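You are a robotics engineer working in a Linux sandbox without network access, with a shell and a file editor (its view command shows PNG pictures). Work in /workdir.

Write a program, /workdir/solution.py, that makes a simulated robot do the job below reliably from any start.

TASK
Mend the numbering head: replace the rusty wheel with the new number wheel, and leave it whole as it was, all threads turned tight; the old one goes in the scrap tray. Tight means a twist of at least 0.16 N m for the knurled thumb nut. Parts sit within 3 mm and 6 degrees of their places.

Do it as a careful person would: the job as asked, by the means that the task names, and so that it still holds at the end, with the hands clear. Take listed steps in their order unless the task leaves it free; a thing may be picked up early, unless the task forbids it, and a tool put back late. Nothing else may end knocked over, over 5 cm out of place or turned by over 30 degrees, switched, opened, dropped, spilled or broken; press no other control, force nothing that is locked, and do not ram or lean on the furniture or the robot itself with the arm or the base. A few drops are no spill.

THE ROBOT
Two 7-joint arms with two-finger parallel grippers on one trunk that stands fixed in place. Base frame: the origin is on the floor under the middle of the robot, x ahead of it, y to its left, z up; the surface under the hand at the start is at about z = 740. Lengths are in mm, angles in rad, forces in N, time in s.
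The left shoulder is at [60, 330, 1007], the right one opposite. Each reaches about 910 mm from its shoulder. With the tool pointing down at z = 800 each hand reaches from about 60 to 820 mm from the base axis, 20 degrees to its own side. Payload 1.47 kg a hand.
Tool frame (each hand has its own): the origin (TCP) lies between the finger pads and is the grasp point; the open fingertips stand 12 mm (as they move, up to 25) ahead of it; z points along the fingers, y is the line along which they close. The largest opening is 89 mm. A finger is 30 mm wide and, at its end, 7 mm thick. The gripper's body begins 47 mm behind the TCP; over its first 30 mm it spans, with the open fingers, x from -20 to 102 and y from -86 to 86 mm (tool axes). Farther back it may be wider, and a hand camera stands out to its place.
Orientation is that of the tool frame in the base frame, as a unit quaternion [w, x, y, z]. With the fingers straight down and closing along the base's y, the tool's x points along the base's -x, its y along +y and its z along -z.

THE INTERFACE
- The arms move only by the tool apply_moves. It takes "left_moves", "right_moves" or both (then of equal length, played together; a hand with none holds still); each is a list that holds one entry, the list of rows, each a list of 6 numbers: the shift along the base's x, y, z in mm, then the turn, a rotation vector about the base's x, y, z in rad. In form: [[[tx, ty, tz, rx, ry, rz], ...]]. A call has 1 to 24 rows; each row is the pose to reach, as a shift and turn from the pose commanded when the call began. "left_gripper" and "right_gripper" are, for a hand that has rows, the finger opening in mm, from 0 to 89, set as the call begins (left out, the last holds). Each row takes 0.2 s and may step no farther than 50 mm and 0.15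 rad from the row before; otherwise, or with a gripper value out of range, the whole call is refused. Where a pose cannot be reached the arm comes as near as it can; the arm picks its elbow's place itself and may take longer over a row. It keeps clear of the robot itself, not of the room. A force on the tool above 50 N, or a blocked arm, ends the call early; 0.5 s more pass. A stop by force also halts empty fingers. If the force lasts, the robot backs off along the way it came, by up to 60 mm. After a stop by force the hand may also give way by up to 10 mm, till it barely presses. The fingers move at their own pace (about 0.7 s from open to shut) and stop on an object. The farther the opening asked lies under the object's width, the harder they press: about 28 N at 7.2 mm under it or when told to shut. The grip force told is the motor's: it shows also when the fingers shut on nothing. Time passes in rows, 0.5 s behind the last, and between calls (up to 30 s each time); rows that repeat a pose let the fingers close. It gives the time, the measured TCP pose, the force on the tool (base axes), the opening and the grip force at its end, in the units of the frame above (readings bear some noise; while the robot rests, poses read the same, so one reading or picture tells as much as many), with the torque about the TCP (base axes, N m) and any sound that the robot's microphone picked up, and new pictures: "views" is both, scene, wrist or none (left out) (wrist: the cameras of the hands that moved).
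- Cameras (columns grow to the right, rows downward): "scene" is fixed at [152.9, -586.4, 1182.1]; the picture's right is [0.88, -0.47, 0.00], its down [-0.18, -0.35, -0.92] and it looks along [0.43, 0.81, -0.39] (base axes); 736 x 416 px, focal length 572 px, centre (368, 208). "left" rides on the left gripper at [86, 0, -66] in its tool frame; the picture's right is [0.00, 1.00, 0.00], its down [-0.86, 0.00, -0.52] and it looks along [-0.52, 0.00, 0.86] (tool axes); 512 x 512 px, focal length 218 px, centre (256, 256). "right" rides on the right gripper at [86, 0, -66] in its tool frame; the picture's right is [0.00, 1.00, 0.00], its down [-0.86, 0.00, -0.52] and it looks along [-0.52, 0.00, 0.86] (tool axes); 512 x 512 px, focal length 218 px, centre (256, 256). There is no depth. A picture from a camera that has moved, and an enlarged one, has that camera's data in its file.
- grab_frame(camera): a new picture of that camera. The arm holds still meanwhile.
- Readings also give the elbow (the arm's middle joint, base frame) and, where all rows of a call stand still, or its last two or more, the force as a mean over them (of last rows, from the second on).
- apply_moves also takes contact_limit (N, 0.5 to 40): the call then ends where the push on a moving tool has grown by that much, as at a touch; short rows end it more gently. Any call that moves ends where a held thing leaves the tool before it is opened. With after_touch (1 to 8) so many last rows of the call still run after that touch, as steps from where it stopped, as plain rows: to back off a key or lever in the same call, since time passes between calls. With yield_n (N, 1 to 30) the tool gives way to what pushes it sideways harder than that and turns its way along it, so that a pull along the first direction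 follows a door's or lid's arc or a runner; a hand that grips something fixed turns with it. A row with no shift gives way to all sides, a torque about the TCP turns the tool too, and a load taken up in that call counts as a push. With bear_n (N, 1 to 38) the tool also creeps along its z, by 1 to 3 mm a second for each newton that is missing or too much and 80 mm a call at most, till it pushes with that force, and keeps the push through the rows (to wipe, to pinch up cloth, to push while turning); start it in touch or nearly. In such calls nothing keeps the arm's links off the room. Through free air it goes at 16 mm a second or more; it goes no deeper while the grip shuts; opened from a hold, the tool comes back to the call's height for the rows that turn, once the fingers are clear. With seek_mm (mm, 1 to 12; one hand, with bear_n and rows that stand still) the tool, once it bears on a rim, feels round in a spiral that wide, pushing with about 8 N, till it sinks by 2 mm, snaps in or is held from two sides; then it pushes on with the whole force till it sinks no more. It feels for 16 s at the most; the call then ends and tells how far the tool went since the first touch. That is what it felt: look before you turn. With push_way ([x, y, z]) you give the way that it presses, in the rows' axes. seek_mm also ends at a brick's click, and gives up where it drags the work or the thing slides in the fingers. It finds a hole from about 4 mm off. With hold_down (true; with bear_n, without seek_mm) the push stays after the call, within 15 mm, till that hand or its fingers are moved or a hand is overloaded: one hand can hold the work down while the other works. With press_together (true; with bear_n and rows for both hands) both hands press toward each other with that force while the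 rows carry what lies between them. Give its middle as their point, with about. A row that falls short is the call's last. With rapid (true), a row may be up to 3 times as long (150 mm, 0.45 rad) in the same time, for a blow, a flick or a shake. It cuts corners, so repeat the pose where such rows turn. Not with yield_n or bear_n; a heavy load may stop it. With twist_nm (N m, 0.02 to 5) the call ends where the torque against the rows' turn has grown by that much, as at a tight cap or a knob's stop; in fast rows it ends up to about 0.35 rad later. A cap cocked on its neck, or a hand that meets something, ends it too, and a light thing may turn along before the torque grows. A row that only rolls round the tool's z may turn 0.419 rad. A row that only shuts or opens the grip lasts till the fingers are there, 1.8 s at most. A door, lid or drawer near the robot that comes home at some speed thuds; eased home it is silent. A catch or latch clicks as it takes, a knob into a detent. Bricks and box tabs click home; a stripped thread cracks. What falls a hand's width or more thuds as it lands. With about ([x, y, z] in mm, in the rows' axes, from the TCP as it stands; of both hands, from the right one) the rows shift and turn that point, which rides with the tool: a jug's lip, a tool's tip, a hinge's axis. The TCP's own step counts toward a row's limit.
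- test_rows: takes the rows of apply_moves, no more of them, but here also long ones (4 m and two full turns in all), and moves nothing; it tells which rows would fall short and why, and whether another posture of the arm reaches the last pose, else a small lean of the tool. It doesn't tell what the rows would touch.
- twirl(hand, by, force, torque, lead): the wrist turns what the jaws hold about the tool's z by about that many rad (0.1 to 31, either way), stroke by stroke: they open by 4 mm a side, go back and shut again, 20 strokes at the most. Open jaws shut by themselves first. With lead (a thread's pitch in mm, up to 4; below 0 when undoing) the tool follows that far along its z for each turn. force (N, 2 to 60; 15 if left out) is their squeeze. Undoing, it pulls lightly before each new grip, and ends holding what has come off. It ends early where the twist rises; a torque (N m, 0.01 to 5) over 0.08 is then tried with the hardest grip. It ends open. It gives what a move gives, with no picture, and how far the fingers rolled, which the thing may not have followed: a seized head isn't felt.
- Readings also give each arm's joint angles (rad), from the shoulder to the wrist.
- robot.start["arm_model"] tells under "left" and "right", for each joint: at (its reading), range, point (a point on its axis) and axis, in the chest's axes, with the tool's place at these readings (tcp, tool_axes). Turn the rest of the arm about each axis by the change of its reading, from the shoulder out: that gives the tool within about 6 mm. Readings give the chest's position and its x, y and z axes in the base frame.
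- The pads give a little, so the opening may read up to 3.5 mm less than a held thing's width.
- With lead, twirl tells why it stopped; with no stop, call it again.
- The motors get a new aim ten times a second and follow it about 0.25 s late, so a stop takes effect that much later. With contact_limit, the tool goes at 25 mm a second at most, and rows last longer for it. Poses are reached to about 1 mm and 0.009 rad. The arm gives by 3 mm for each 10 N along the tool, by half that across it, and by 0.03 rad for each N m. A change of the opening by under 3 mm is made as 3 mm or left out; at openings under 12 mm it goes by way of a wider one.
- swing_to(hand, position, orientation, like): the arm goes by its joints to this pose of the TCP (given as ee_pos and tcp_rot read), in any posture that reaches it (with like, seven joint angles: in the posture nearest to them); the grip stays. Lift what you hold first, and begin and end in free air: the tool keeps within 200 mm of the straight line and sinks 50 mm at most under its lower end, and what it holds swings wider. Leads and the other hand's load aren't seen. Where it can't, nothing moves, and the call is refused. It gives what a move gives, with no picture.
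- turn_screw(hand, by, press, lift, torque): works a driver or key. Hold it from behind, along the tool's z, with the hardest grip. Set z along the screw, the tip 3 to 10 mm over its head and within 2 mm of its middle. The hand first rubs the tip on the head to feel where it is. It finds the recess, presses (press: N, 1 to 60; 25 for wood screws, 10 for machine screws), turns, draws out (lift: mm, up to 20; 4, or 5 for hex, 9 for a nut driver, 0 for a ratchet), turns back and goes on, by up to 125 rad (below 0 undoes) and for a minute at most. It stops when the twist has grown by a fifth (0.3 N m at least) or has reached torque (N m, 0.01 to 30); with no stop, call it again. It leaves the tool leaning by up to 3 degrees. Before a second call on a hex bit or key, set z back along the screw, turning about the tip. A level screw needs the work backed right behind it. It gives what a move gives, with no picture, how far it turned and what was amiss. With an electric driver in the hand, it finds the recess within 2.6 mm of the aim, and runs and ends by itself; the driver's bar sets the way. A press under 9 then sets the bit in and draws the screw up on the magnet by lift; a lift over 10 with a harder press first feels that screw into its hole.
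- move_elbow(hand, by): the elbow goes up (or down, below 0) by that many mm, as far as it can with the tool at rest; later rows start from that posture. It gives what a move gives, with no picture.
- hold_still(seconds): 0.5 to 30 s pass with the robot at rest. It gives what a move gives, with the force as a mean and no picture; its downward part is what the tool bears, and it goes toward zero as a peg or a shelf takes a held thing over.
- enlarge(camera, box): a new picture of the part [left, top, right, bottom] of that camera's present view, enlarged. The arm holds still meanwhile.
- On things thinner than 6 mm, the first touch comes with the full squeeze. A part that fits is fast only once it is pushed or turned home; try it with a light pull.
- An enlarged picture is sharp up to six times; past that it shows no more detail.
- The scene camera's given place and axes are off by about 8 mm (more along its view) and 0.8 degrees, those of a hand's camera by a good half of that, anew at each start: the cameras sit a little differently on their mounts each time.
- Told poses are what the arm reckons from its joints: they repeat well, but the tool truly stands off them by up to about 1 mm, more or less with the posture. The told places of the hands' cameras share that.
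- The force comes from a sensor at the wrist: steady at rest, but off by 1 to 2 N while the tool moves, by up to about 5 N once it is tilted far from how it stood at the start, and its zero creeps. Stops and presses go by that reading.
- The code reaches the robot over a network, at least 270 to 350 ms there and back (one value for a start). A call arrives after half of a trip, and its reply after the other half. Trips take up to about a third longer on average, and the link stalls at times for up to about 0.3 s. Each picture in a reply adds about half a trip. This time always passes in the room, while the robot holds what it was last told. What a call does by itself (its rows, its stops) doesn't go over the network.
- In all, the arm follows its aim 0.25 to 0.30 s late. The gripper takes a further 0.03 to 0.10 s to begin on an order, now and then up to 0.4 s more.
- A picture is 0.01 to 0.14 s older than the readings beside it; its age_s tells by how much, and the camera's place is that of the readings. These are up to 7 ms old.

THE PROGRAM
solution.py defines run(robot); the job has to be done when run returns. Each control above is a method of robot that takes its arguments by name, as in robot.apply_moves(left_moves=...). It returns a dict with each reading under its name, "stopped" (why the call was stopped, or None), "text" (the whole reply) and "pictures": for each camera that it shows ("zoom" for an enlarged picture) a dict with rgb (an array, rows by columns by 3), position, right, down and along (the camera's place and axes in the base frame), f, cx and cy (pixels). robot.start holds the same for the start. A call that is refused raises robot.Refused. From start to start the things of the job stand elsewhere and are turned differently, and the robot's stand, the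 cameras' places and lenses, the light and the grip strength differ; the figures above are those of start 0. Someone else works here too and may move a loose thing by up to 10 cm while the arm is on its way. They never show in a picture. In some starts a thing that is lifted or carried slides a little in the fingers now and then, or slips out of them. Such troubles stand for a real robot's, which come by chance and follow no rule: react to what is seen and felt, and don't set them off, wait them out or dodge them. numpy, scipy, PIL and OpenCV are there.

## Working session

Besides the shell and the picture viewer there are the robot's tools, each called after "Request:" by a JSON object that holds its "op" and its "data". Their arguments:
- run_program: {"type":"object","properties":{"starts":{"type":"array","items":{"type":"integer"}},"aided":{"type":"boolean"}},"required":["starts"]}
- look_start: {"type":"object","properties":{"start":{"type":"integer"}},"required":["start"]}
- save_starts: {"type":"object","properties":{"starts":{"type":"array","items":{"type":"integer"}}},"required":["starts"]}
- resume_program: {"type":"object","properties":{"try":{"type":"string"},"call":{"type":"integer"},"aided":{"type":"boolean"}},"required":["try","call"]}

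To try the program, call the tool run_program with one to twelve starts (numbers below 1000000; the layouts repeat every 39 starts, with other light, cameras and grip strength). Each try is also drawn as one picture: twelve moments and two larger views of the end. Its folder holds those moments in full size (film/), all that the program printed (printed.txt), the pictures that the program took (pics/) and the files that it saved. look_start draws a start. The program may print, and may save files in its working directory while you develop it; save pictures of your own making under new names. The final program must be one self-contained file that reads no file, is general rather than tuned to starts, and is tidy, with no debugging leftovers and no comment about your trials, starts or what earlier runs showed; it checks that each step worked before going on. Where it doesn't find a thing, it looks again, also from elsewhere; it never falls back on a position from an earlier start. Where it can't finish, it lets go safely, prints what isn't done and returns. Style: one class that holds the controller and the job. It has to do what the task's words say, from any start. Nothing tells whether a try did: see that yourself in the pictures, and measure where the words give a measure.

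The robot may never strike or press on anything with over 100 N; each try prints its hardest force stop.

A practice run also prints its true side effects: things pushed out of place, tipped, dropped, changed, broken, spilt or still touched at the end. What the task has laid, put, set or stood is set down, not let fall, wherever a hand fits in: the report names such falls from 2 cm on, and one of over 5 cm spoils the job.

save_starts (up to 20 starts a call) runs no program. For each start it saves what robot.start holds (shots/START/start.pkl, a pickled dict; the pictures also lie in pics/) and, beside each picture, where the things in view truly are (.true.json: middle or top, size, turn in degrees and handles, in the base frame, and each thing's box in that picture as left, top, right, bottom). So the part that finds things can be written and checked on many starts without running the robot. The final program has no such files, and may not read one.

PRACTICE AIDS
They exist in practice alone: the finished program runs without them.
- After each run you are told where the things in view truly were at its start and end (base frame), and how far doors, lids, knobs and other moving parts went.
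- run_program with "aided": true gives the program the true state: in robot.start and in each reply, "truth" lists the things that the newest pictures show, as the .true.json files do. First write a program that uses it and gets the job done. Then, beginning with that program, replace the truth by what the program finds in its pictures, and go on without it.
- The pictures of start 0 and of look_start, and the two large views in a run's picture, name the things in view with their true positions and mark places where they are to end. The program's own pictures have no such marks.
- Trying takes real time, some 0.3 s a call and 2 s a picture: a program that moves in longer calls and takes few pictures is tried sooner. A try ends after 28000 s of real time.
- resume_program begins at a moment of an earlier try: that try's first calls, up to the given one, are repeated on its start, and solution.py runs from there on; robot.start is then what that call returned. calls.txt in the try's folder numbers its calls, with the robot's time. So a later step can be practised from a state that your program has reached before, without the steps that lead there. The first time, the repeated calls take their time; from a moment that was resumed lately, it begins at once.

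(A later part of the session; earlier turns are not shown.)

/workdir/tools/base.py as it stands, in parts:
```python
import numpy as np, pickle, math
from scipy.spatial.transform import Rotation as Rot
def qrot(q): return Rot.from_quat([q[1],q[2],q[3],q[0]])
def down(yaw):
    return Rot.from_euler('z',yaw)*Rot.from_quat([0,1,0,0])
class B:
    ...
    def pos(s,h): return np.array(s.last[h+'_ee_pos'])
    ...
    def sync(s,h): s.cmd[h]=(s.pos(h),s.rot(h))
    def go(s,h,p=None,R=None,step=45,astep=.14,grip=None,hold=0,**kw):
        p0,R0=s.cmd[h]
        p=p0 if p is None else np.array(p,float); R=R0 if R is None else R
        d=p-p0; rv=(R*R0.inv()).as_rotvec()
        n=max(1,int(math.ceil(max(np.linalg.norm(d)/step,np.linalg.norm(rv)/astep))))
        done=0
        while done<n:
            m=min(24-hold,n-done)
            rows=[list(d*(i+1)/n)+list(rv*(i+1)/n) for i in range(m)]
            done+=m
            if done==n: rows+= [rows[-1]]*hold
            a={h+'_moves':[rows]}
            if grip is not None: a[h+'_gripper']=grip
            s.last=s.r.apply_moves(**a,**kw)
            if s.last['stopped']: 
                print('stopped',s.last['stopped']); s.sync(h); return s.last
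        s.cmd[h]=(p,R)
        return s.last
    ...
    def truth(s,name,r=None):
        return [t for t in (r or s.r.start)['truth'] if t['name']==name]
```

View /workdir/view/a.png

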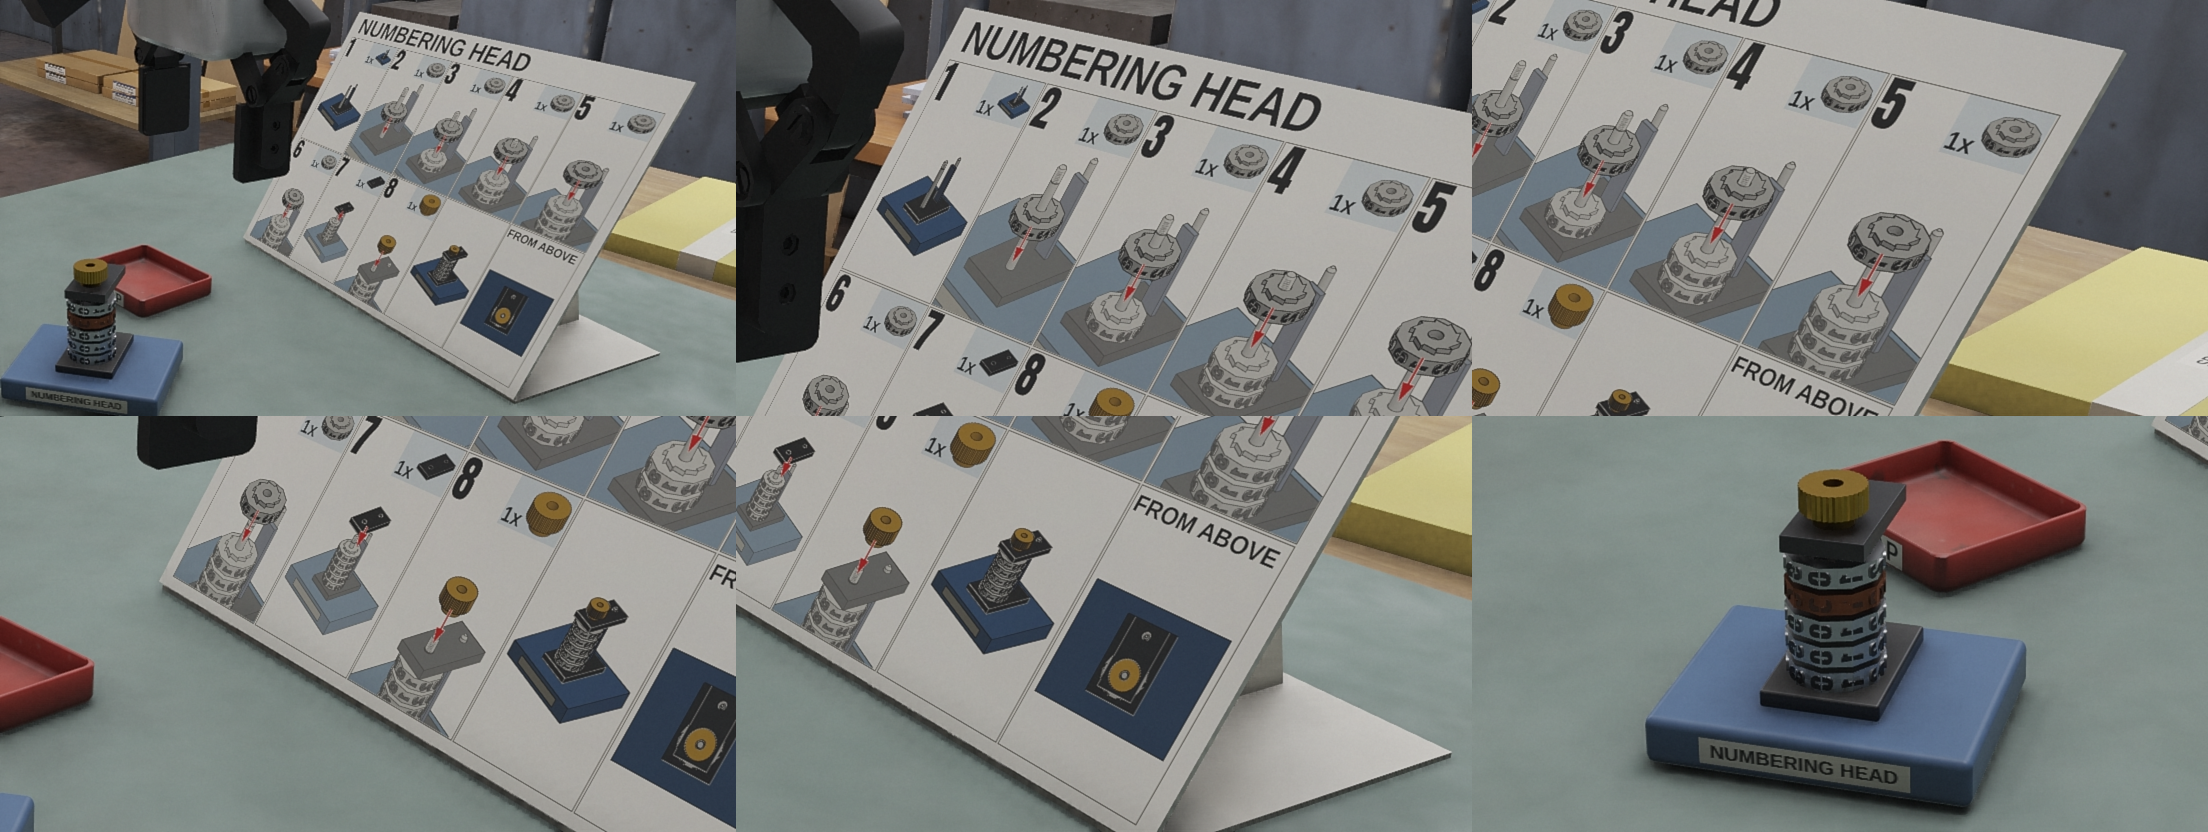

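View /workdir/view/b.png

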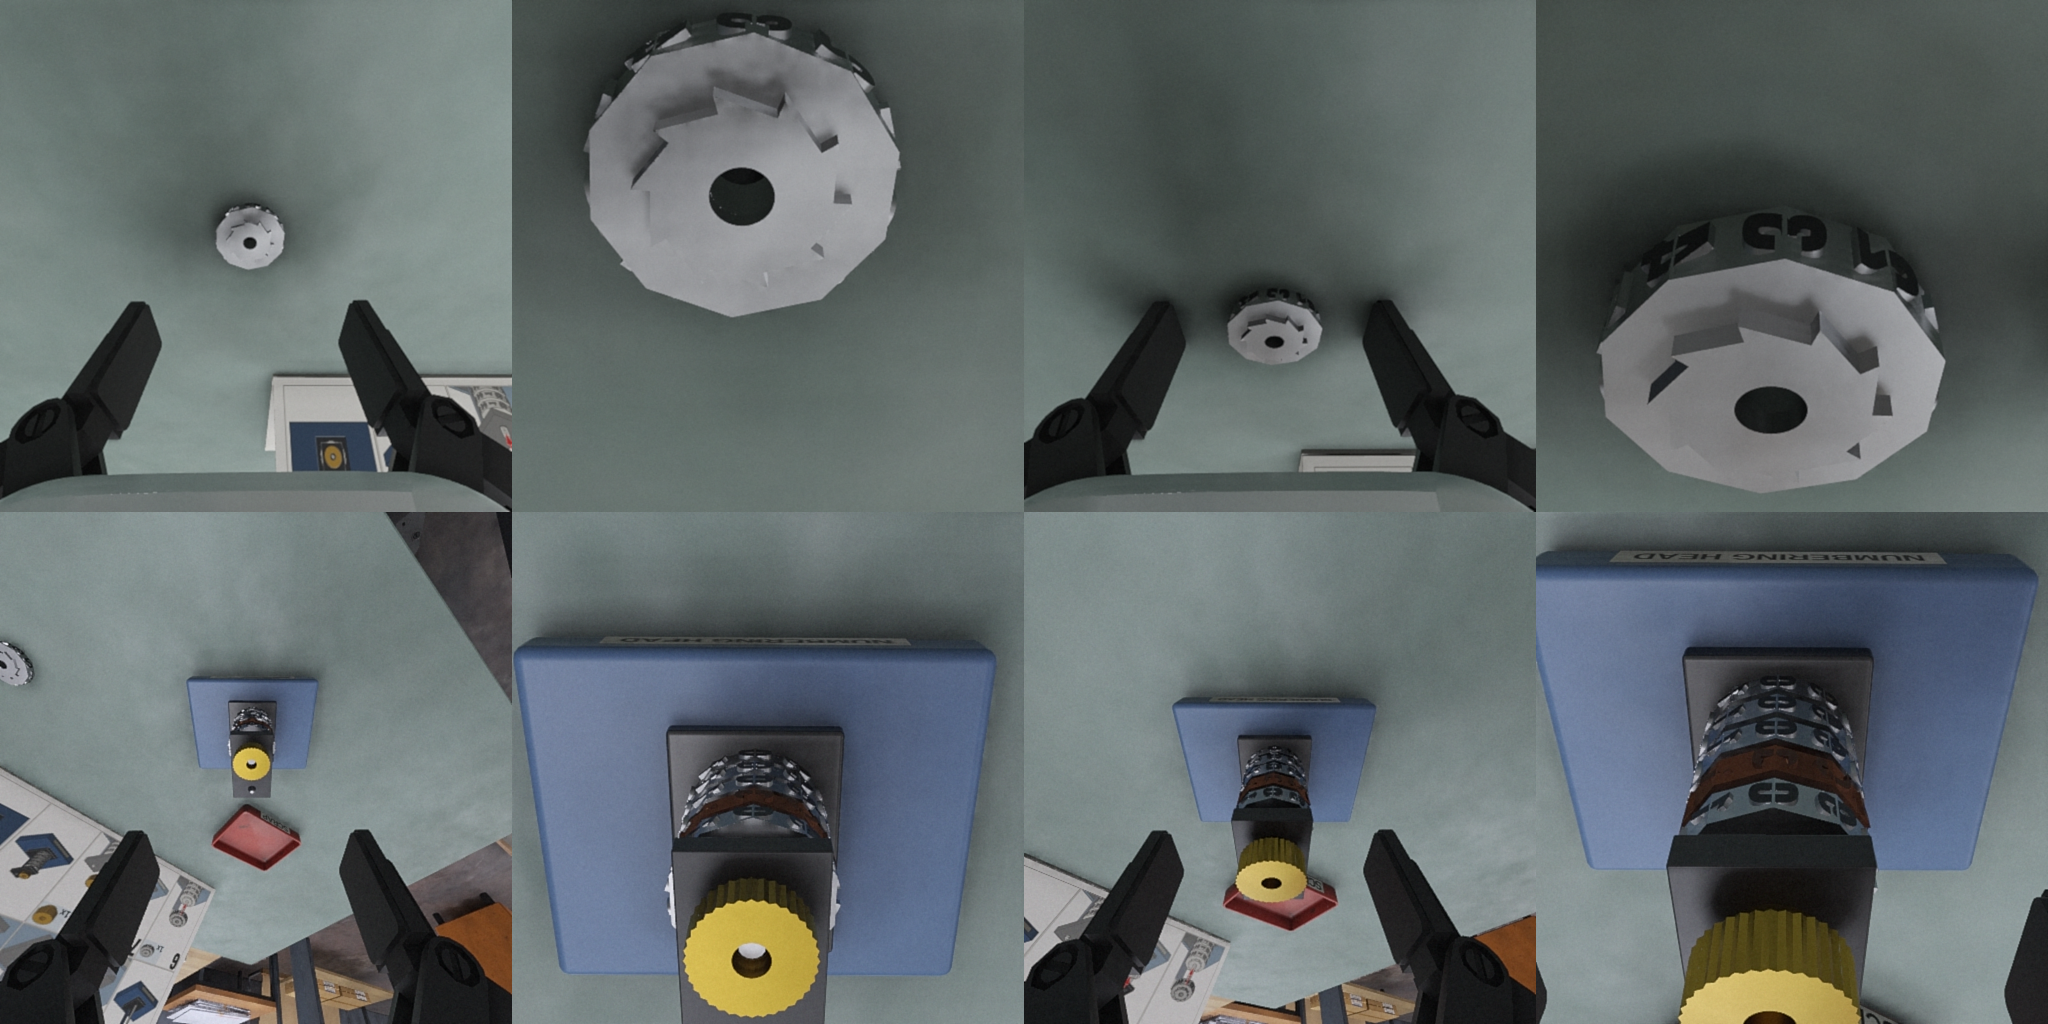

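```bash
cd /workdir; cat >> tools/base.py <<'E'
    def show(s,h,tag='',r=None):
        r=r or s.last
        known=('clock','left_','right_','chest','left j','right j')
        extra=[l for l in r['text'].split('\n') if not l.startswith(known)]
        R=qrot(r[h+'_tcp_rot']); e=(R*down(0).inv()).as_rotvec()
        print(f"{r['clock']:.1f} {tag}: p",r[h+'_ee_pos'],'rv',np.degrees(e).round(1),'F',r[h+'_contact_force'],'M',r[h+'_moment'],'open',r[h+'_opening'],'grip',r[h+'_finger_force'],'stop',r['stopped'],extra)
E
cat tools/base.py > solution.py; cat >> solution.py <<'E'
def run(robot):
    b=B(robot)
    nut=np.array(b.truth('knurled thumb nut')[0]['centre']); new=np.array(b.truth('new number wheel')[0]['centre'])
    ny=math.radians(b.truth('new number wheel')[0]['yaw'])
    h='right'
    for op in (89,60,40,29,12):
        b.go(h,[520,-200,775],down(0),grip=op,hold=3)
        b.go(h,[520,-200,745],down(0),contact_limit=3); b.show(h,f'touch {op}')
        b.last=robot.hold_still(seconds=0.5); b.show(h,'still')
    b.go(h,[520,-200,820],down(0),grip=60)
    b.go(h,new+[0,0,60],down(ny+math.radians(90-252)))
    print(robot.test_rows(right_moves=[[[50,0,0,0,0,0],[100,0,0,0,0,0],[150,0,0,0,0,0],[150,0,0,0,0,1.0],[150,0,0,0,0,2.0]]]))
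    for a in (0,-9,-18):
        b.go(h,new+[0,0,19],down(ny+math.radians(90-252+a)),grip=55)
        b.go(h,grip=0,hold=3); b.show(h,f'grip {a}')
        print([t for t in robot.grab_frame(camera=h)['truth'] if 'new' in t['name']])
        b.go(h,grip=55,hold=2)
    b.go(h,new+[0,0,200])
    b.go('right',[400,-330,1050],down(0))
    h='left'
    b.go(h,nut+[0,0,100],down(math.radians(47)),grip=50)
    b.go(h,nut+[0,0,20]); b.show(h,'at nut')
    b.go(h,grip=0,hold=3); b.show(h,'grip nut')
    robot.grab_frame(camera=h)
    for i in range(4):
        b.last=robot.twirl(hand=h,by=-6.28,force=30,lead=-1.25); b.show(h,'twirl'); 
        if i==0: print(b.last['text']); print(b.last.keys())
        print([t for t in robot.grab_frame(camera=h)['truth'] if 'nut' in t['name'] or 'stand' in t['name']])
E
```

```text
(no output)
```

Request:
{"op": "run_program", "data": {"starts": [0], "aided": true}}

```text
start 0: the program ran to its end; ended at 208 s after 44 calls; force stops 0; side effects: none; picture: runs/004_start0/film.png
truly, at the start (base frame, mm): numbering head stand middle [483.0, 87.0, 796.0], turned -43.0 degrees; number wheel middle [478.0, 81.0, 778.0], turned -43.0 degrees; number wheel middle [478.0, 81.0, 790.0], turned -43.0 degrees; number wheel middle [478.0, 81.0, 802.0], turned -43.0 degrees; new number wheel middle [629.0, -140.0, 746.0], turned 157.0 degrees; number wheel middle [478.0, 81.0, 826.0], turned -43.0 degrees; end plate middle [488.0, 92.0, 836.0], turned -43.0 degrees; knurled thumb nut middle [478.0, 81.0, 849.0], turned -43.0 degrees; rusty wheel middle [478.0, 81.0, 814.0], turned -43.0 degrees; scrap top [618.0, 239.0, 744.0], turned -81.0 degrees; scrap tray middle [618.0, 239.0, 751.0], turned -81.0 degrees
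truly, at the end (base frame, mm): numbering head stand middle [483.0, 87.0, 796.0], turned -43.0 degrees; number wheel middle [478.0, 81.0, 778.0], turned -43.0 degrees; number wheel middle [478.0, 81.0, 790.0], turned -43.0 degrees; number wheel middle [478.0, 81.0, 802.0], turned -43.0 degrees; new number wheel middle [629.0, -140.0, 746.0], turned 157.0 degrees; number wheel middle [478.0, 81.0, 826.0], turned -43.0 degrees; end plate middle [488.0, 92.0, 836.0], turned -43.0 degrees; knurled thumb nut middle [478.0, 81.0, 854.0], turned -59.0 degrees; rusty wheel middle [478.0, 81.0, 814.0], turned -43.0 degrees; scrap top [618.0, 239.0, 744.0], turned -81.0 degrees; scrap tray middle [618.0, 239.0, 751.0], turned -81.0 degrees; numbering head leaflet middle [883.0, 88.0, 873.0], turned -91.0 degrees
moment: [0.01, 0.0, 0.0]
right_opening: 54.8
right_finger_force: 0.0
right_joint angles: [0.548, -0.531, -0.426, 2.246, -0.215, 1.388, -2.927]
right_elbow: [-20.0, -404.0, 1284.1]
chest position: [0.1, -0.1, 1007.0]
chest axes: [[1.0, 0.0, 0.0], [0.0, 1.0, 0.0], [0.0, 0.0, 1.0]]
fingers rolled: -6.283
strokes: 4
dict_keys(['stopped', 'text', 'clock', 'left_ee_pos', 'left_tcp_rot', 'left_contact_force', 'left_mean force', 'left_moment', 'left_opening', 'left_finger_force', 'left_joint angles', 'left_elbow', 'right_ee_pos', 'right_tcp_rot', 'right_contact_force', 'right_mean force', 'right_moment', 'right_opening', 'right_finger_force', 'right_joint angles', 'right_elbow', 'chest position', 'chest axes', 'fingers rolled', 'strokes', 'truth', 'pictures'])
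[{'name': 'numbering head stand', 'centre': [483.0, 87.0, 796.0], 'size': [140.0, 110.0, 112.0], 'yaw': -43.0, 'tilt': 0, 'foot_top_z': [740.0, 852.0]}, {'name': 'knurled thumb nut', 'centre': [478.0, 81.0, 851.0], 'size': [29.0, 29.0, 17.0], 'yaw': -58.0, 'tilt': 0, 'foot_top_z': [842.0, 859.0]}]
129.3 twirl: p [478.0, 80.9, 870.3] rv [ 1.000e-01  1.500e+00 -1.335e+02] F [-0.1, 0.2, -0.4] M [-0.04, -0.01, 0.0] open 42.0 grip 0.0 stop None ['fingers rolled: -6.283', 'strokes: 4']
[{'name': 'numbering head stand', 'centre': [483.0, 87.0, 796.0], 'size': [140.0, 110.0, 112.0], 'yaw': -43.0, 'tilt': 0, 'foot_top_z': [740.0, 852.0]}, {'name': 'knurled thumb nut', 'centre': [478.0, 81.0, 852.0], 'size': [29.0, 29.0, 17.0], 'yaw': -58.0, 'tilt': 0, 'foot_top_z': [843.0, 860.0]}]
168.8 twirl: p [477.9, 80.4, 871.8] rv [   0.     1.3 -133.7] F [-0.4, 0.1, -0.1] M [-0.03, -0.06, 0.0] open 42.0 grip 0.0 stop None ['fingers rolled: -6.283', 'strokes: 4']
[{'name': 'numbering head stand', 'centre': [483.0, 87.0, 796.0], 'size': [140.0, 110.0, 112.0], 'yaw': -43.0, 'tilt': 0, 'foot_top_z': [740.0, 852.0]}, {'name': 'knurled thumb nut', 'centre': [478.0, 81.0, 853.0], 'size': [29.0, 29.0, 17.0], 'yaw': -58.0, 'tilt': 0, 'foot_top_z': [845.0, 862.0]}]
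207.6 twirl: p [477.9, 80.6, 872.7] rv [-1.000e-01  1.000e+00 -1.338e+02] F [0.2, 0.0, 0.2] M [0.0, 0.03, 0.0] open 42.0 grip 0.0 stop None ['fingers rolled: -6.283', 'strokes: 4']
[{'name': 'numbering head stand', 'centre': [483.0, 87.0, 796.0], 'size': [140.0, 110.0, 112.0], 'yaw': -43.0, 'tilt': 0, 'foot_top_z': [740.0, 852.0]}, {'name': 'knurled thumb nut', 'centre': [478.0, 81.0, 854.0], 'size': [29.0, 29.0, 17.0], 'yaw': -59.0, 'tilt': 0, 'foot_top_z': [846.0, 863.0]}]
```

```bash
cd /workdir; grep -v '^left_\|^right_\|^chest' runs/004_start0/printed.txt | cut -c1-700; cat runs/004_start0/calls.txt | tail -15
```

```text
stopped stopped in row 1 (right hand): the force on the tool changed by as much as was asked; the commanded pose now lies on the row's line, as far along as the tool got
4.9 touch 89: p [520.0, -199.8, 751.9] rv [0.  0.1 0.1] F [0.0, -0.2, 0.5] M [-0.01, -0.01, 0.01] open 88.8 grip 0.4 stop stopped in row 1 (right hand): the force on the tool changed by as much as was asked; the commanded pose now lies on the row's line, as far along as the tool got ["stopped in row 1 (right hand): the force on the tool changed by as much as was asked; the commanded pose now lies on the row's line, as far along as the tool got"]
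6.3 still: p [520.0, -199.5, 751.9] rv [0.  0.1 0.2] F [-0.1, -0.1, 0.4] M [-0.01, -0.01, 0.01] open 88.8 grip 0.2 stop None []
stopped stopped in row 1 (right hand): the force on the tool changed by as much as was asked; the commanded pose now lies on the row's line, as far along as the tool got
9.7 touch 60: p [519.3, -200.3, 760.5] rv [ 0.   0.1 -0.3] F [-0.2, -0.4, 0.7] M [0.02, 0.0, 0.03] open 60.0 grip 0.0 stop stopped in row 1 (right hand): the force on the tool changed by as much as was asked; the commanded pose now lies on the row's line, as far along as the tool got ["stopped in row 1 (right hand): the force on the tool changed by as much as was asked; the commanded pose now lies on the row's line, as far along as the tool got"]
11.1 still: p [519.3, -200.3, 760.5] rv [-0.1  0.  -0.3] F [0.1, -0.3, 0.4] M [0.03, 0.01, 0.0] open 60.0 grip 0.0 stop None []
stopped stopped in row 1 (right hand): the force on the tool changed by as much as was asked; the commanded pose now lies on the row's line, as far along as the tool got
14.5 touch 40: p [521.2, -200.3, 763.9] rv [0.  0.  0.3] F [-0.2, -0.4, 0.8] M [0.0, -0.01, 0.0] open 40.0 grip 0.1 stop stopped in row 1 (right hand): the force on the tool changed by as much as was asked; the commanded pose now lies on the row's line, as far along as the tool got ["stopped in row 1 (right hand): the force on the tool changed by as much as was asked; the commanded pose now lies on the row's line, as far along as the tool got"]
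15.9 still: p [521.1, -200.1, 763.9] rv [ 0.  -0.1  0.3] F [0.0, -0.2, 0.4] M [0.02, -0.01, 0.0] open 40.0 grip 0.0 stop None []
stopped stopped in row 1 (right hand): the force on the tool changed by as much as was asked; the commanded pose now lies on the row's line, as far along as the tool got
19.2 touch 29: p [519.7, -200.1, 764.4] rv [-0.1  0.  -0.2] F [0.0, -0.1, 0.2] M [0.01, 0.0, 0.0] open 28.8 grip 0.1 stop stopped in row 1 (right hand): the force on the tool changed by as much as was asked; the commanded pose now lies on the row's line, as far along as the tool got ["stopped in row 1 (right hand): the force on the tool changed by as much as was asked; the commanded pose now lies on the row's line, as far along as the tool got"]
20.6 still: p [519.6, -200.0, 764.4] rv [-0.1  0.  -0.2] F [-0.2, -0.1, 0.2] M [0.01, -0.02, 0.01] open 28.8 grip 0.1 stop None []
stopped stopped in row 1 (right hand): the force on the tool changed by as much as was asked; the commanded pose now lies on the row's line, as far along as the tool got
24.0 touch 12: p [519.7, -198.9, 764.8] rv [ 0.  -0.1  0.2] F [-0.4, 0.0, 0.8] M [0.01, -0.01, 0.0] open 12.0 grip 0.1 stop stopped in row 1 (right hand): the force on the tool changed by as much as was asked; the commanded pose now lies on the row's line, as far along as the tool got ["stopped in row 1 (right hand): the force on the tool changed by as much as was asked; the commanded pose now lies on the row's line, as far along as the tool got"]
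25.4 still: p [519.6, -199.1, 764.8] rv [ 0.  -0.1  0.2] F [-0.3, -0.1, 0.2] M [0.03, -0.03, 0.0] open 12.0 grip 0.0 stop None []
{'stopped': None, 'text': 'right hand would fall short: row 3, 4, 5 (row 3: the arm is stretched; short by 21.0 mm and 0.0 rad; no clear posture reaches the last pose from here; it does with the tool turned by [0.175, -0.489, 0.0] rad about the base axes)', 'right hand would fall short': 'row 3, 4, 5 (row 3: the arm is stretched; short by 21.0 mm and 0.0 rad; no clear posture reaches the last pose from here; it does with the tool turned by [0.175, -0.489, 0.0] rad about the base axes)', 'truth': [{'name': 'numbering head stand', 'centre': [483.0, 87.0, 796.0], 'size': [140.0, 110.0, 112.0], 'yaw': -43.0, 'tilt': 0, 'foot_top_z': [740.0, 852.0]}, {'name': 'number wheel', 'centre': [478.0, 81.
33.6 grip 0: p [628.7, -140.5, 764.9] rv [ 0.  -0.1 -4.8] F [0.2, -0.3, 0.0] M [0.03, 0.03, 0.0] open 42.4 grip 27.9 stop None []
[{'name': 'new number wheel', 'centre': [629.0, -141.0, 746.0], 'size': [42.0, 40.0, 12.0], 'yaw': 157.0, 'tilt': 0, 'foot_top_z': [740.0, 752.0]}]
39.1 grip -9: p [629.5, -140.4, 765.3] rv [ -0.1  -0.1 -14.1] F [0.2, -0.2, -0.2] M [0.05, 0.01, 0.0] open 41.6 grip 27.7 stop None []
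[{'name': 'new number wheel', 'centre': [629.0, -140.0, 746.0], 'size': [42.0, 40.0, 12.0], 'yaw': 157.0, 'tilt': 0, 'foot_top_z': [740.0, 752.0]}]
44.7 grip -18: p [629.2, -140.7, 765.0] rv [  0.   -0.1 -23.2] F [0.2, 0.0, 0.0] M [0.02, 0.0, 0.0] open 40.4 grip 27.5 stop None []
[{'name': 'new number wheel', 'centre': [629.0, -140.0, 746.0], 'size': [42.0, 40.0, 12.0], 'yaw': 157.0, 'tilt': 0, 'foot_top_z': [740.0, 752.0]}]
55.8 at nut: p [478.4, 81.4, 868.9] rv [ 0.1  0.1 47.1] F [0.1, -0.4, -0.5] M [0.05, 0.0, 0.01] open 50.0 grip 0.1 stop None []
57.9 grip nut: p [478.2, 81.3, 868.6] rv [ 0.   0.1 47.1] F [0.1, -0.4, -0.2] M [0.01, -0.02, 0.0] open 28.8 grip 27.1 stop None []
91.7 twirl: p [477.7, 80.6, 869.4] rv [   0.3    0.4 -133.5] F [-0.2, 0.2, -0.5] M [-0.03, -0.03, 0.0] open 43.2 grip 0.1 stop None ['fingers rolled: -6.283', 'strokes: 4']
clock: 91.7
fingers rolled: -6.283
strokes: 4
dict_keys(['stopped', 'text', 'clock', 'left_ee_pos', 'left_tcp_rot', 'left_contact_force', 'left_mean force', 'left_moment', 'left_opening', 'left_finger_force', 'left_joint angles', 'left_elbow', 'right_ee_pos', 'right_tcp_rot', 'right_contact_force', 'right_mean force', 'right_moment', 'right_opening', 'right_finger_force', 'right_joint angles', 'right_elbow', 'chest position', 'chest axes', 'fingers rolled', 'strokes', 'truth', 'pictures'])
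[{'name': 'numbering head stand', 'centre': [483.0, 87.0, 796.0], 'size': [140.0, 110.0, 112.0], 'yaw': -43.0, 'tilt': 0, 'foot_top_z': [740.0, 852.0]}, {'name': 'knurled thumb nut', 'centre': [478.0, 81.0, 851.0], 'size': [29.0, 29.0, 17.0], 'yaw': -58.0, 'tilt': 0, 'foot_top_z': [842.0, 859.0]}]
129.3 twirl: p [478.0, 80.9, 870.3] rv [ 1.000e-01  1.500e+00 -1.335e+02] F [-0.1, 0.2, -0.4] M [-0.04, -0.01, 0.0] open 42.0 grip 0.0 stop None ['fingers rolled: -6.283', 'strokes: 4']
[{'name': 'numbering head stand', 'centre': [483.0, 87.0, 796.0], 'size': [140.0, 110.0, 112.0], 'yaw': -43.0, 'tilt': 0, 'foot_top_z': [740.0, 852.0]}, {'name': 'knurled thumb nut', 'centre': [478.0, 81.0, 852.0], 'size': [29.0, 29.0, 17.0], 'yaw': -58.0, 'tilt': 0, 'foot_top_z': [843.0, 860.0]}]
168.8 twirl: p [477.9, 80.4, 871.8] rv [   0.     1.3 -133.7] F [-0.4, 0.1, -0.1] M [-0.03, -0.06, 0.0] open 42.0 grip 0.0 stop None ['fingers rolled: -6.283', 'strokes: 4']
[{'name': 'numbering head stand', 'centre': [483.0, 87.0, 796.0], 'size': [140.0, 110.0, 112.0], 'yaw': -43.0, 'tilt': 0, 'foot_top_z': [740.0, 852.0]}, {'name': 'knurled thumb nut', 'centre': [478.0, 81.0, 853.0], 'size': [29.0, 29.0, 17.0], 'yaw': -58.0, 'tilt': 0, 'foot_top_z': [845.0, 862.0]}]
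207.6 twirl: p [477.9, 80.6, 872.7] rv [-1.000e-01  1.000e+00 -1.338e+02] F [0.2, 0.0, 0.2] M [0.0, 0.03, 0.0] open 42.0 grip 0.0 stop None ['fingers rolled: -6.283', 'strokes: 4']
[{'name': 'numbering head stand', 'centre': [483.0, 87.0, 796.0], 'size': [140.0, 110.0, 112.0], 'yaw': -43.0, 'tilt': 0, 'foot_top_z': [740.0, 852.0]}, {'name': 'knurled thumb nut', 'centre': [478.0, 81.0, 854.0], 'size': [29.0, 29.0, 17.0], 'yaw': -59.0, 'tilt': 0, 'foot_top_z': [846.0, 863.0]}]
30 46.9 s apply_moves
31 48.9 s apply_moves
32 52.2 s apply_moves
33 54.5 s apply_moves
34 55.8 s apply_moves
35 57.9 s apply_moves
36 58.2 s grab_frame
37 91.7 s twirl
38 92.1 s grab_frame
39 129.3 s twirl
40 129.7 s grab_frame
41 168.8 s twirl
42 169.1 s grab_frame
43 207.6 s twirl
44 208.0 s grab_frame
```

```bash
cd /workdir; cat >> tools/base.py <<'E'
    def tr(s,h,*names):
        r=s.r.grab_frame(camera=h)
        print('   truth',[(t['name'],t['centre'],t['yaw'],t['tilt']) for t in r['truth'] if 'centre' in t and any(n in t['name'] for n in names)])
        return r
    def zoom(s,h,p,rad):
        r=s.r.grab_frame(camera=h); c=r['pictures'][h]
        d=np.array(p)-c['position']; z=d@c['along']; u=c['cx']+c['f']*(d@c['right'])/z; v=c['cy']+c['f']*(d@c['down'])/z; w=c['f']*rad/z
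        return s.r.enlarge(camera=h,box=[int(max(0,u-w)),int(max(0,v-w)),int(min(c['rgb'].shape[1],u+w)),int(min(c['rgb'].shape[0],v+w))])
E
sed -i "s/print('stopped',s.last\['stopped'\]); //; s/,'stop',r\['stopped'\],extra)/,[x[:170] for x in extra])/" tools/base.py
cat tools/base.py > solution.py; cat >> solution.py <<'E'
def run(robot):
    b=B(robot)
    h='left'
    b.last=robot.twirl(hand=h,by=-31,force=30,lead=-1.25); b.show(h,'twirl'); b.tr(h,'nut','stand')
    if b.last['left_opening']>35:
        b.last=robot.twirl(hand=h,by=-31,force=30,lead=-1.25); b.show(h,'twirl'); b.tr(h,'nut','stand')
    b.sync(h)
    b.go(h,b.pos(h)+[0,0,30]); b.show(h,'up'); b.tr(h,'nut','stand')
E
```

```text
(no output)
```

Request:
{"op": "resume_program", "data": {"try": "runs/004_start0", "call": 44, "aided": true}}

```text
start 0: the program ran to its end; ended at 276 s after 4 calls; force stops 0; side effects: nh nut is still touched; picture: runs/005_start0/film.png
truly, at the start (base frame, mm): numbering head stand middle [483.0, 87.0, 796.0], turned -43.0 degrees; number wheel middle [478.0, 81.0, 778.0], turned -43.0 degrees; number wheel middle [478.0, 81.0, 790.0], turned -43.0 degrees; number wheel middle [478.0, 81.0, 802.0], turned -43.0 degrees; new number wheel middle [629.0, -140.0, 746.0], turned 157.0 degrees; number wheel middle [478.0, 81.0, 826.0], turned -43.0 degrees; end plate middle [488.0, 92.0, 836.0], turned -43.0 degrees; knurled thumb nut middle [478.0, 81.0, 849.0], turned -43.0 degrees; rusty wheel middle [478.0, 81.0, 814.0], turned -43.0 degrees; scrap top [618.0, 239.0, 744.0], turned -81.0 degrees; scrap tray middle [618.0, 239.0, 751.0], turned -81.0 degrees
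truly, at the end (base frame, mm): numbering head stand middle [483.0, 87.0, 796.0], turned -43.0 degrees; number wheel middle [478.0, 81.0, 778.0], turned -43.0 degrees; number wheel middle [478.0, 81.0, 790.0], turned -43.0 degrees; number wheel middle [478.0, 81.0, 802.0], turned -43.0 degrees; new number wheel middle [629.0, -140.0, 746.0], turned 157.0 degrees; number wheel middle [478.0, 81.0, 826.0], turned -43.0 degrees; end plate middle [488.0, 92.0, 836.0], turned -43.0 degrees; knurled thumb nut middle [478.0, 81.0, 892.0], turned 62.0 degrees; rusty wheel middle [478.0, 81.0, 814.0], turned -43.0 degrees; scrap top [618.0, 239.0, 744.0], turned -81.0 degrees; scrap tray middle [618.0, 239.0, 751.0], turned -81.0 degrees; numbering head leaflet middle [883.0, 88.0, 873.0], turned -91.0 degrees
274.1 twirl: p [478.4, 80.9, 880.2] rv [  0.1   0.9 -13.6] F [-0.3, -0.3, -0.5] M [0.05, -0.05, -0.01] open 28.0 grip 28.1 ['fingers rolled: -14.661', 'strokes: 6', 'stopped: it has come off its thread and is still held']
   truth [('numbering head stand', [483.0, 87.0, 796.0], -43.0, 0), ('knurled thumb nut', [478.0, 81.0, 862.0], 62.0, 1)]
275.6 up: p [478.4, 81.1, 910.3] rv [  0.1   0.9 -13.6] F [-0.3, -0.4, -0.7] M [0.06, -0.06, -0.01] open 28.0 grip 27.9 []
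   truth [('numbering head stand', [483.0, 87.0, 796.0], -43.0, 0), ('knurled thumb nut', [478.0, 81.0, 892.0], 62.0, 1)]
```

```bash
cd /workdir; sed -i 's/^import numpy as np, pickle, math/import numpy as np, pickle, math, time\nT0=time.time()/; s/print(f"{r\[.clock.\]:.1f} {tag}/print(f"[{time.time()-T0:.0f}] {r["clock"]:.1f} {tag}/' tools/base.py; grep -n 'tag}' tools/base.py
cat tools/base.py > solution.py; cat >> solution.py <<'E'
def run(robot):
    b=B(robot)
    nut=np.array(b.truth('knurled thumb nut')[0]['centre']); hy=math.radians(b.truth('knurled thumb nut')[0]['yaw'])
    h='left'; X=np.array([nut[0],nut[1],0]); psi=hy+math.pi/2
    ey=np.array([math.cos(psi),math.sin(psi),0]); ex=np.array([math.cos(hy),math.sin(hy),0])
    Z=lambda z:np.array([0,0,z])
    def mv(rows,**kw):
        b.last=robot.apply_moves(left_moves=[rows],**kw); return b.last
    b.go(h,X+Z(900),down(psi),grip=40); b.show(h,'over')
    j7=b.last['left_joint angles'][6]
    yaw=psi+(-2.6-j7)
    b.go(h,X+Z(869.5),down(yaw)); b.show(h,'at nut'); print(b.last['left_joint angles'])
    n=13; a=0.4; rise=1.25*a/2/math.pi
    for k in range(10):
        pull=1.5 if k>=4 else 0
        rows=[[0]*6]+[[0,0,rise*i,0,0,a*i] for i in range(1,n+1)]
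        try: mv(rows,left_gripper=0)
        except robot.Refused as e:
            print('refused',e); return
        b.show(h,f'stroke {k}'); print(b.last['left_joint angles'])
        if pull:
            mv([[0,0,pull,0,0,0]]*3); b.show(h,'pull'); 
            if b.last['left_contact_force'][2]>-2: break
        rows=[[0]*6]+[[0,0,-pull,0,0,-a*i] for i in range(1,n+1)]
        mv(rows,left_gripper=38); b.show(h,'back')
    b.sync(h)
    b.go(h,b.pos(h)+[0,0,25]); 
    mv([[0,0,0,0,0,-(yaw+n*a-psi)*i/12] for i in range(1,13)]); b.sync(h); b.show(h,'nut up'); b.tr(h,'nut','stand')
    b.zoom(h,b.pos(h)+Z(-30),45)
    spots=[np.array(p) for p in ([440,280,0],[360,230,0],[330,330,0],[440,380,0])]
    def park(k,top,z):
        b.go(h,spots[k]+Z(top),down(psi)); b.go(h,spots[k]+Z(z+4)); b.go(h,spots[k]+Z(z-3),contact_limit=3); b.show(h,'set')
        b.go(h,grip=56); b.go(h,spots[k]+Z(800)); b.zoom(h,spots[k]+Z(748),45); b.go(h,spots[k]+Z(900))
    park(0,900,768.5)
    b.go(h,X+ey*15+Z(910),down(psi),grip=50); b.zoom(h,X+ey*15+Z(840),45)
    b.go(h,X+ey*15+Z(857)); b.go(h,grip=0); b.show(h,'plate grip')
    b.go(h,X+ey*15+Z(882),contact_limit=15); b.show(h,'plate up'); b.go(h,X+ey*15+Z(910)); b.tr(h,'plate','stand'); b.zoom(h,X+ey*15+Z(880),55)
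    park(1,910,765)
    R=down(psi+math.radians(18))
    for k,z in ((2,820),(3,808)):
        b.go(h,X+Z(910),R,grip=54); b.zoom(h,X+ey*15+Z(835),45)
        b.go(h,X+Z(z+25.5)); b.go(h,grip=0); b.show(h,'wheel grip')
        b.go(h,X+Z(882),contact_limit=15); b.show(h,'wheel up'); b.go(h,X+Z(910)); b.tr(h,'wheel','stand'); b.zoom(h,X+Z(880),45)
        park(k,910,765.5)
    for dy,da in ((0,0),(0,70),(0,140)):
        b.go(h,X+Z(890),down(psi+math.radians(da))); b.zoom(h,X+ey*15+Z(825),45);  b.zoom(h,X+ey*15+Z(780),100)
    b.zoom('scene',X+Z(810),60)
    b.show(h,'end')
E
```

```text
41:        print(f"[{time.time()-T0:.0f}] {r["clock"]:.1f} {tag}: p",r[h+'_ee_pos'],'rv',np.degrees(e).round(1),'F',r[h+'_contact_force'],'M',r[h+'_moment'],'open',r[h+'_opening'],'grip',r[h+'_finger_force'],[x[:170] for x in extra])
```

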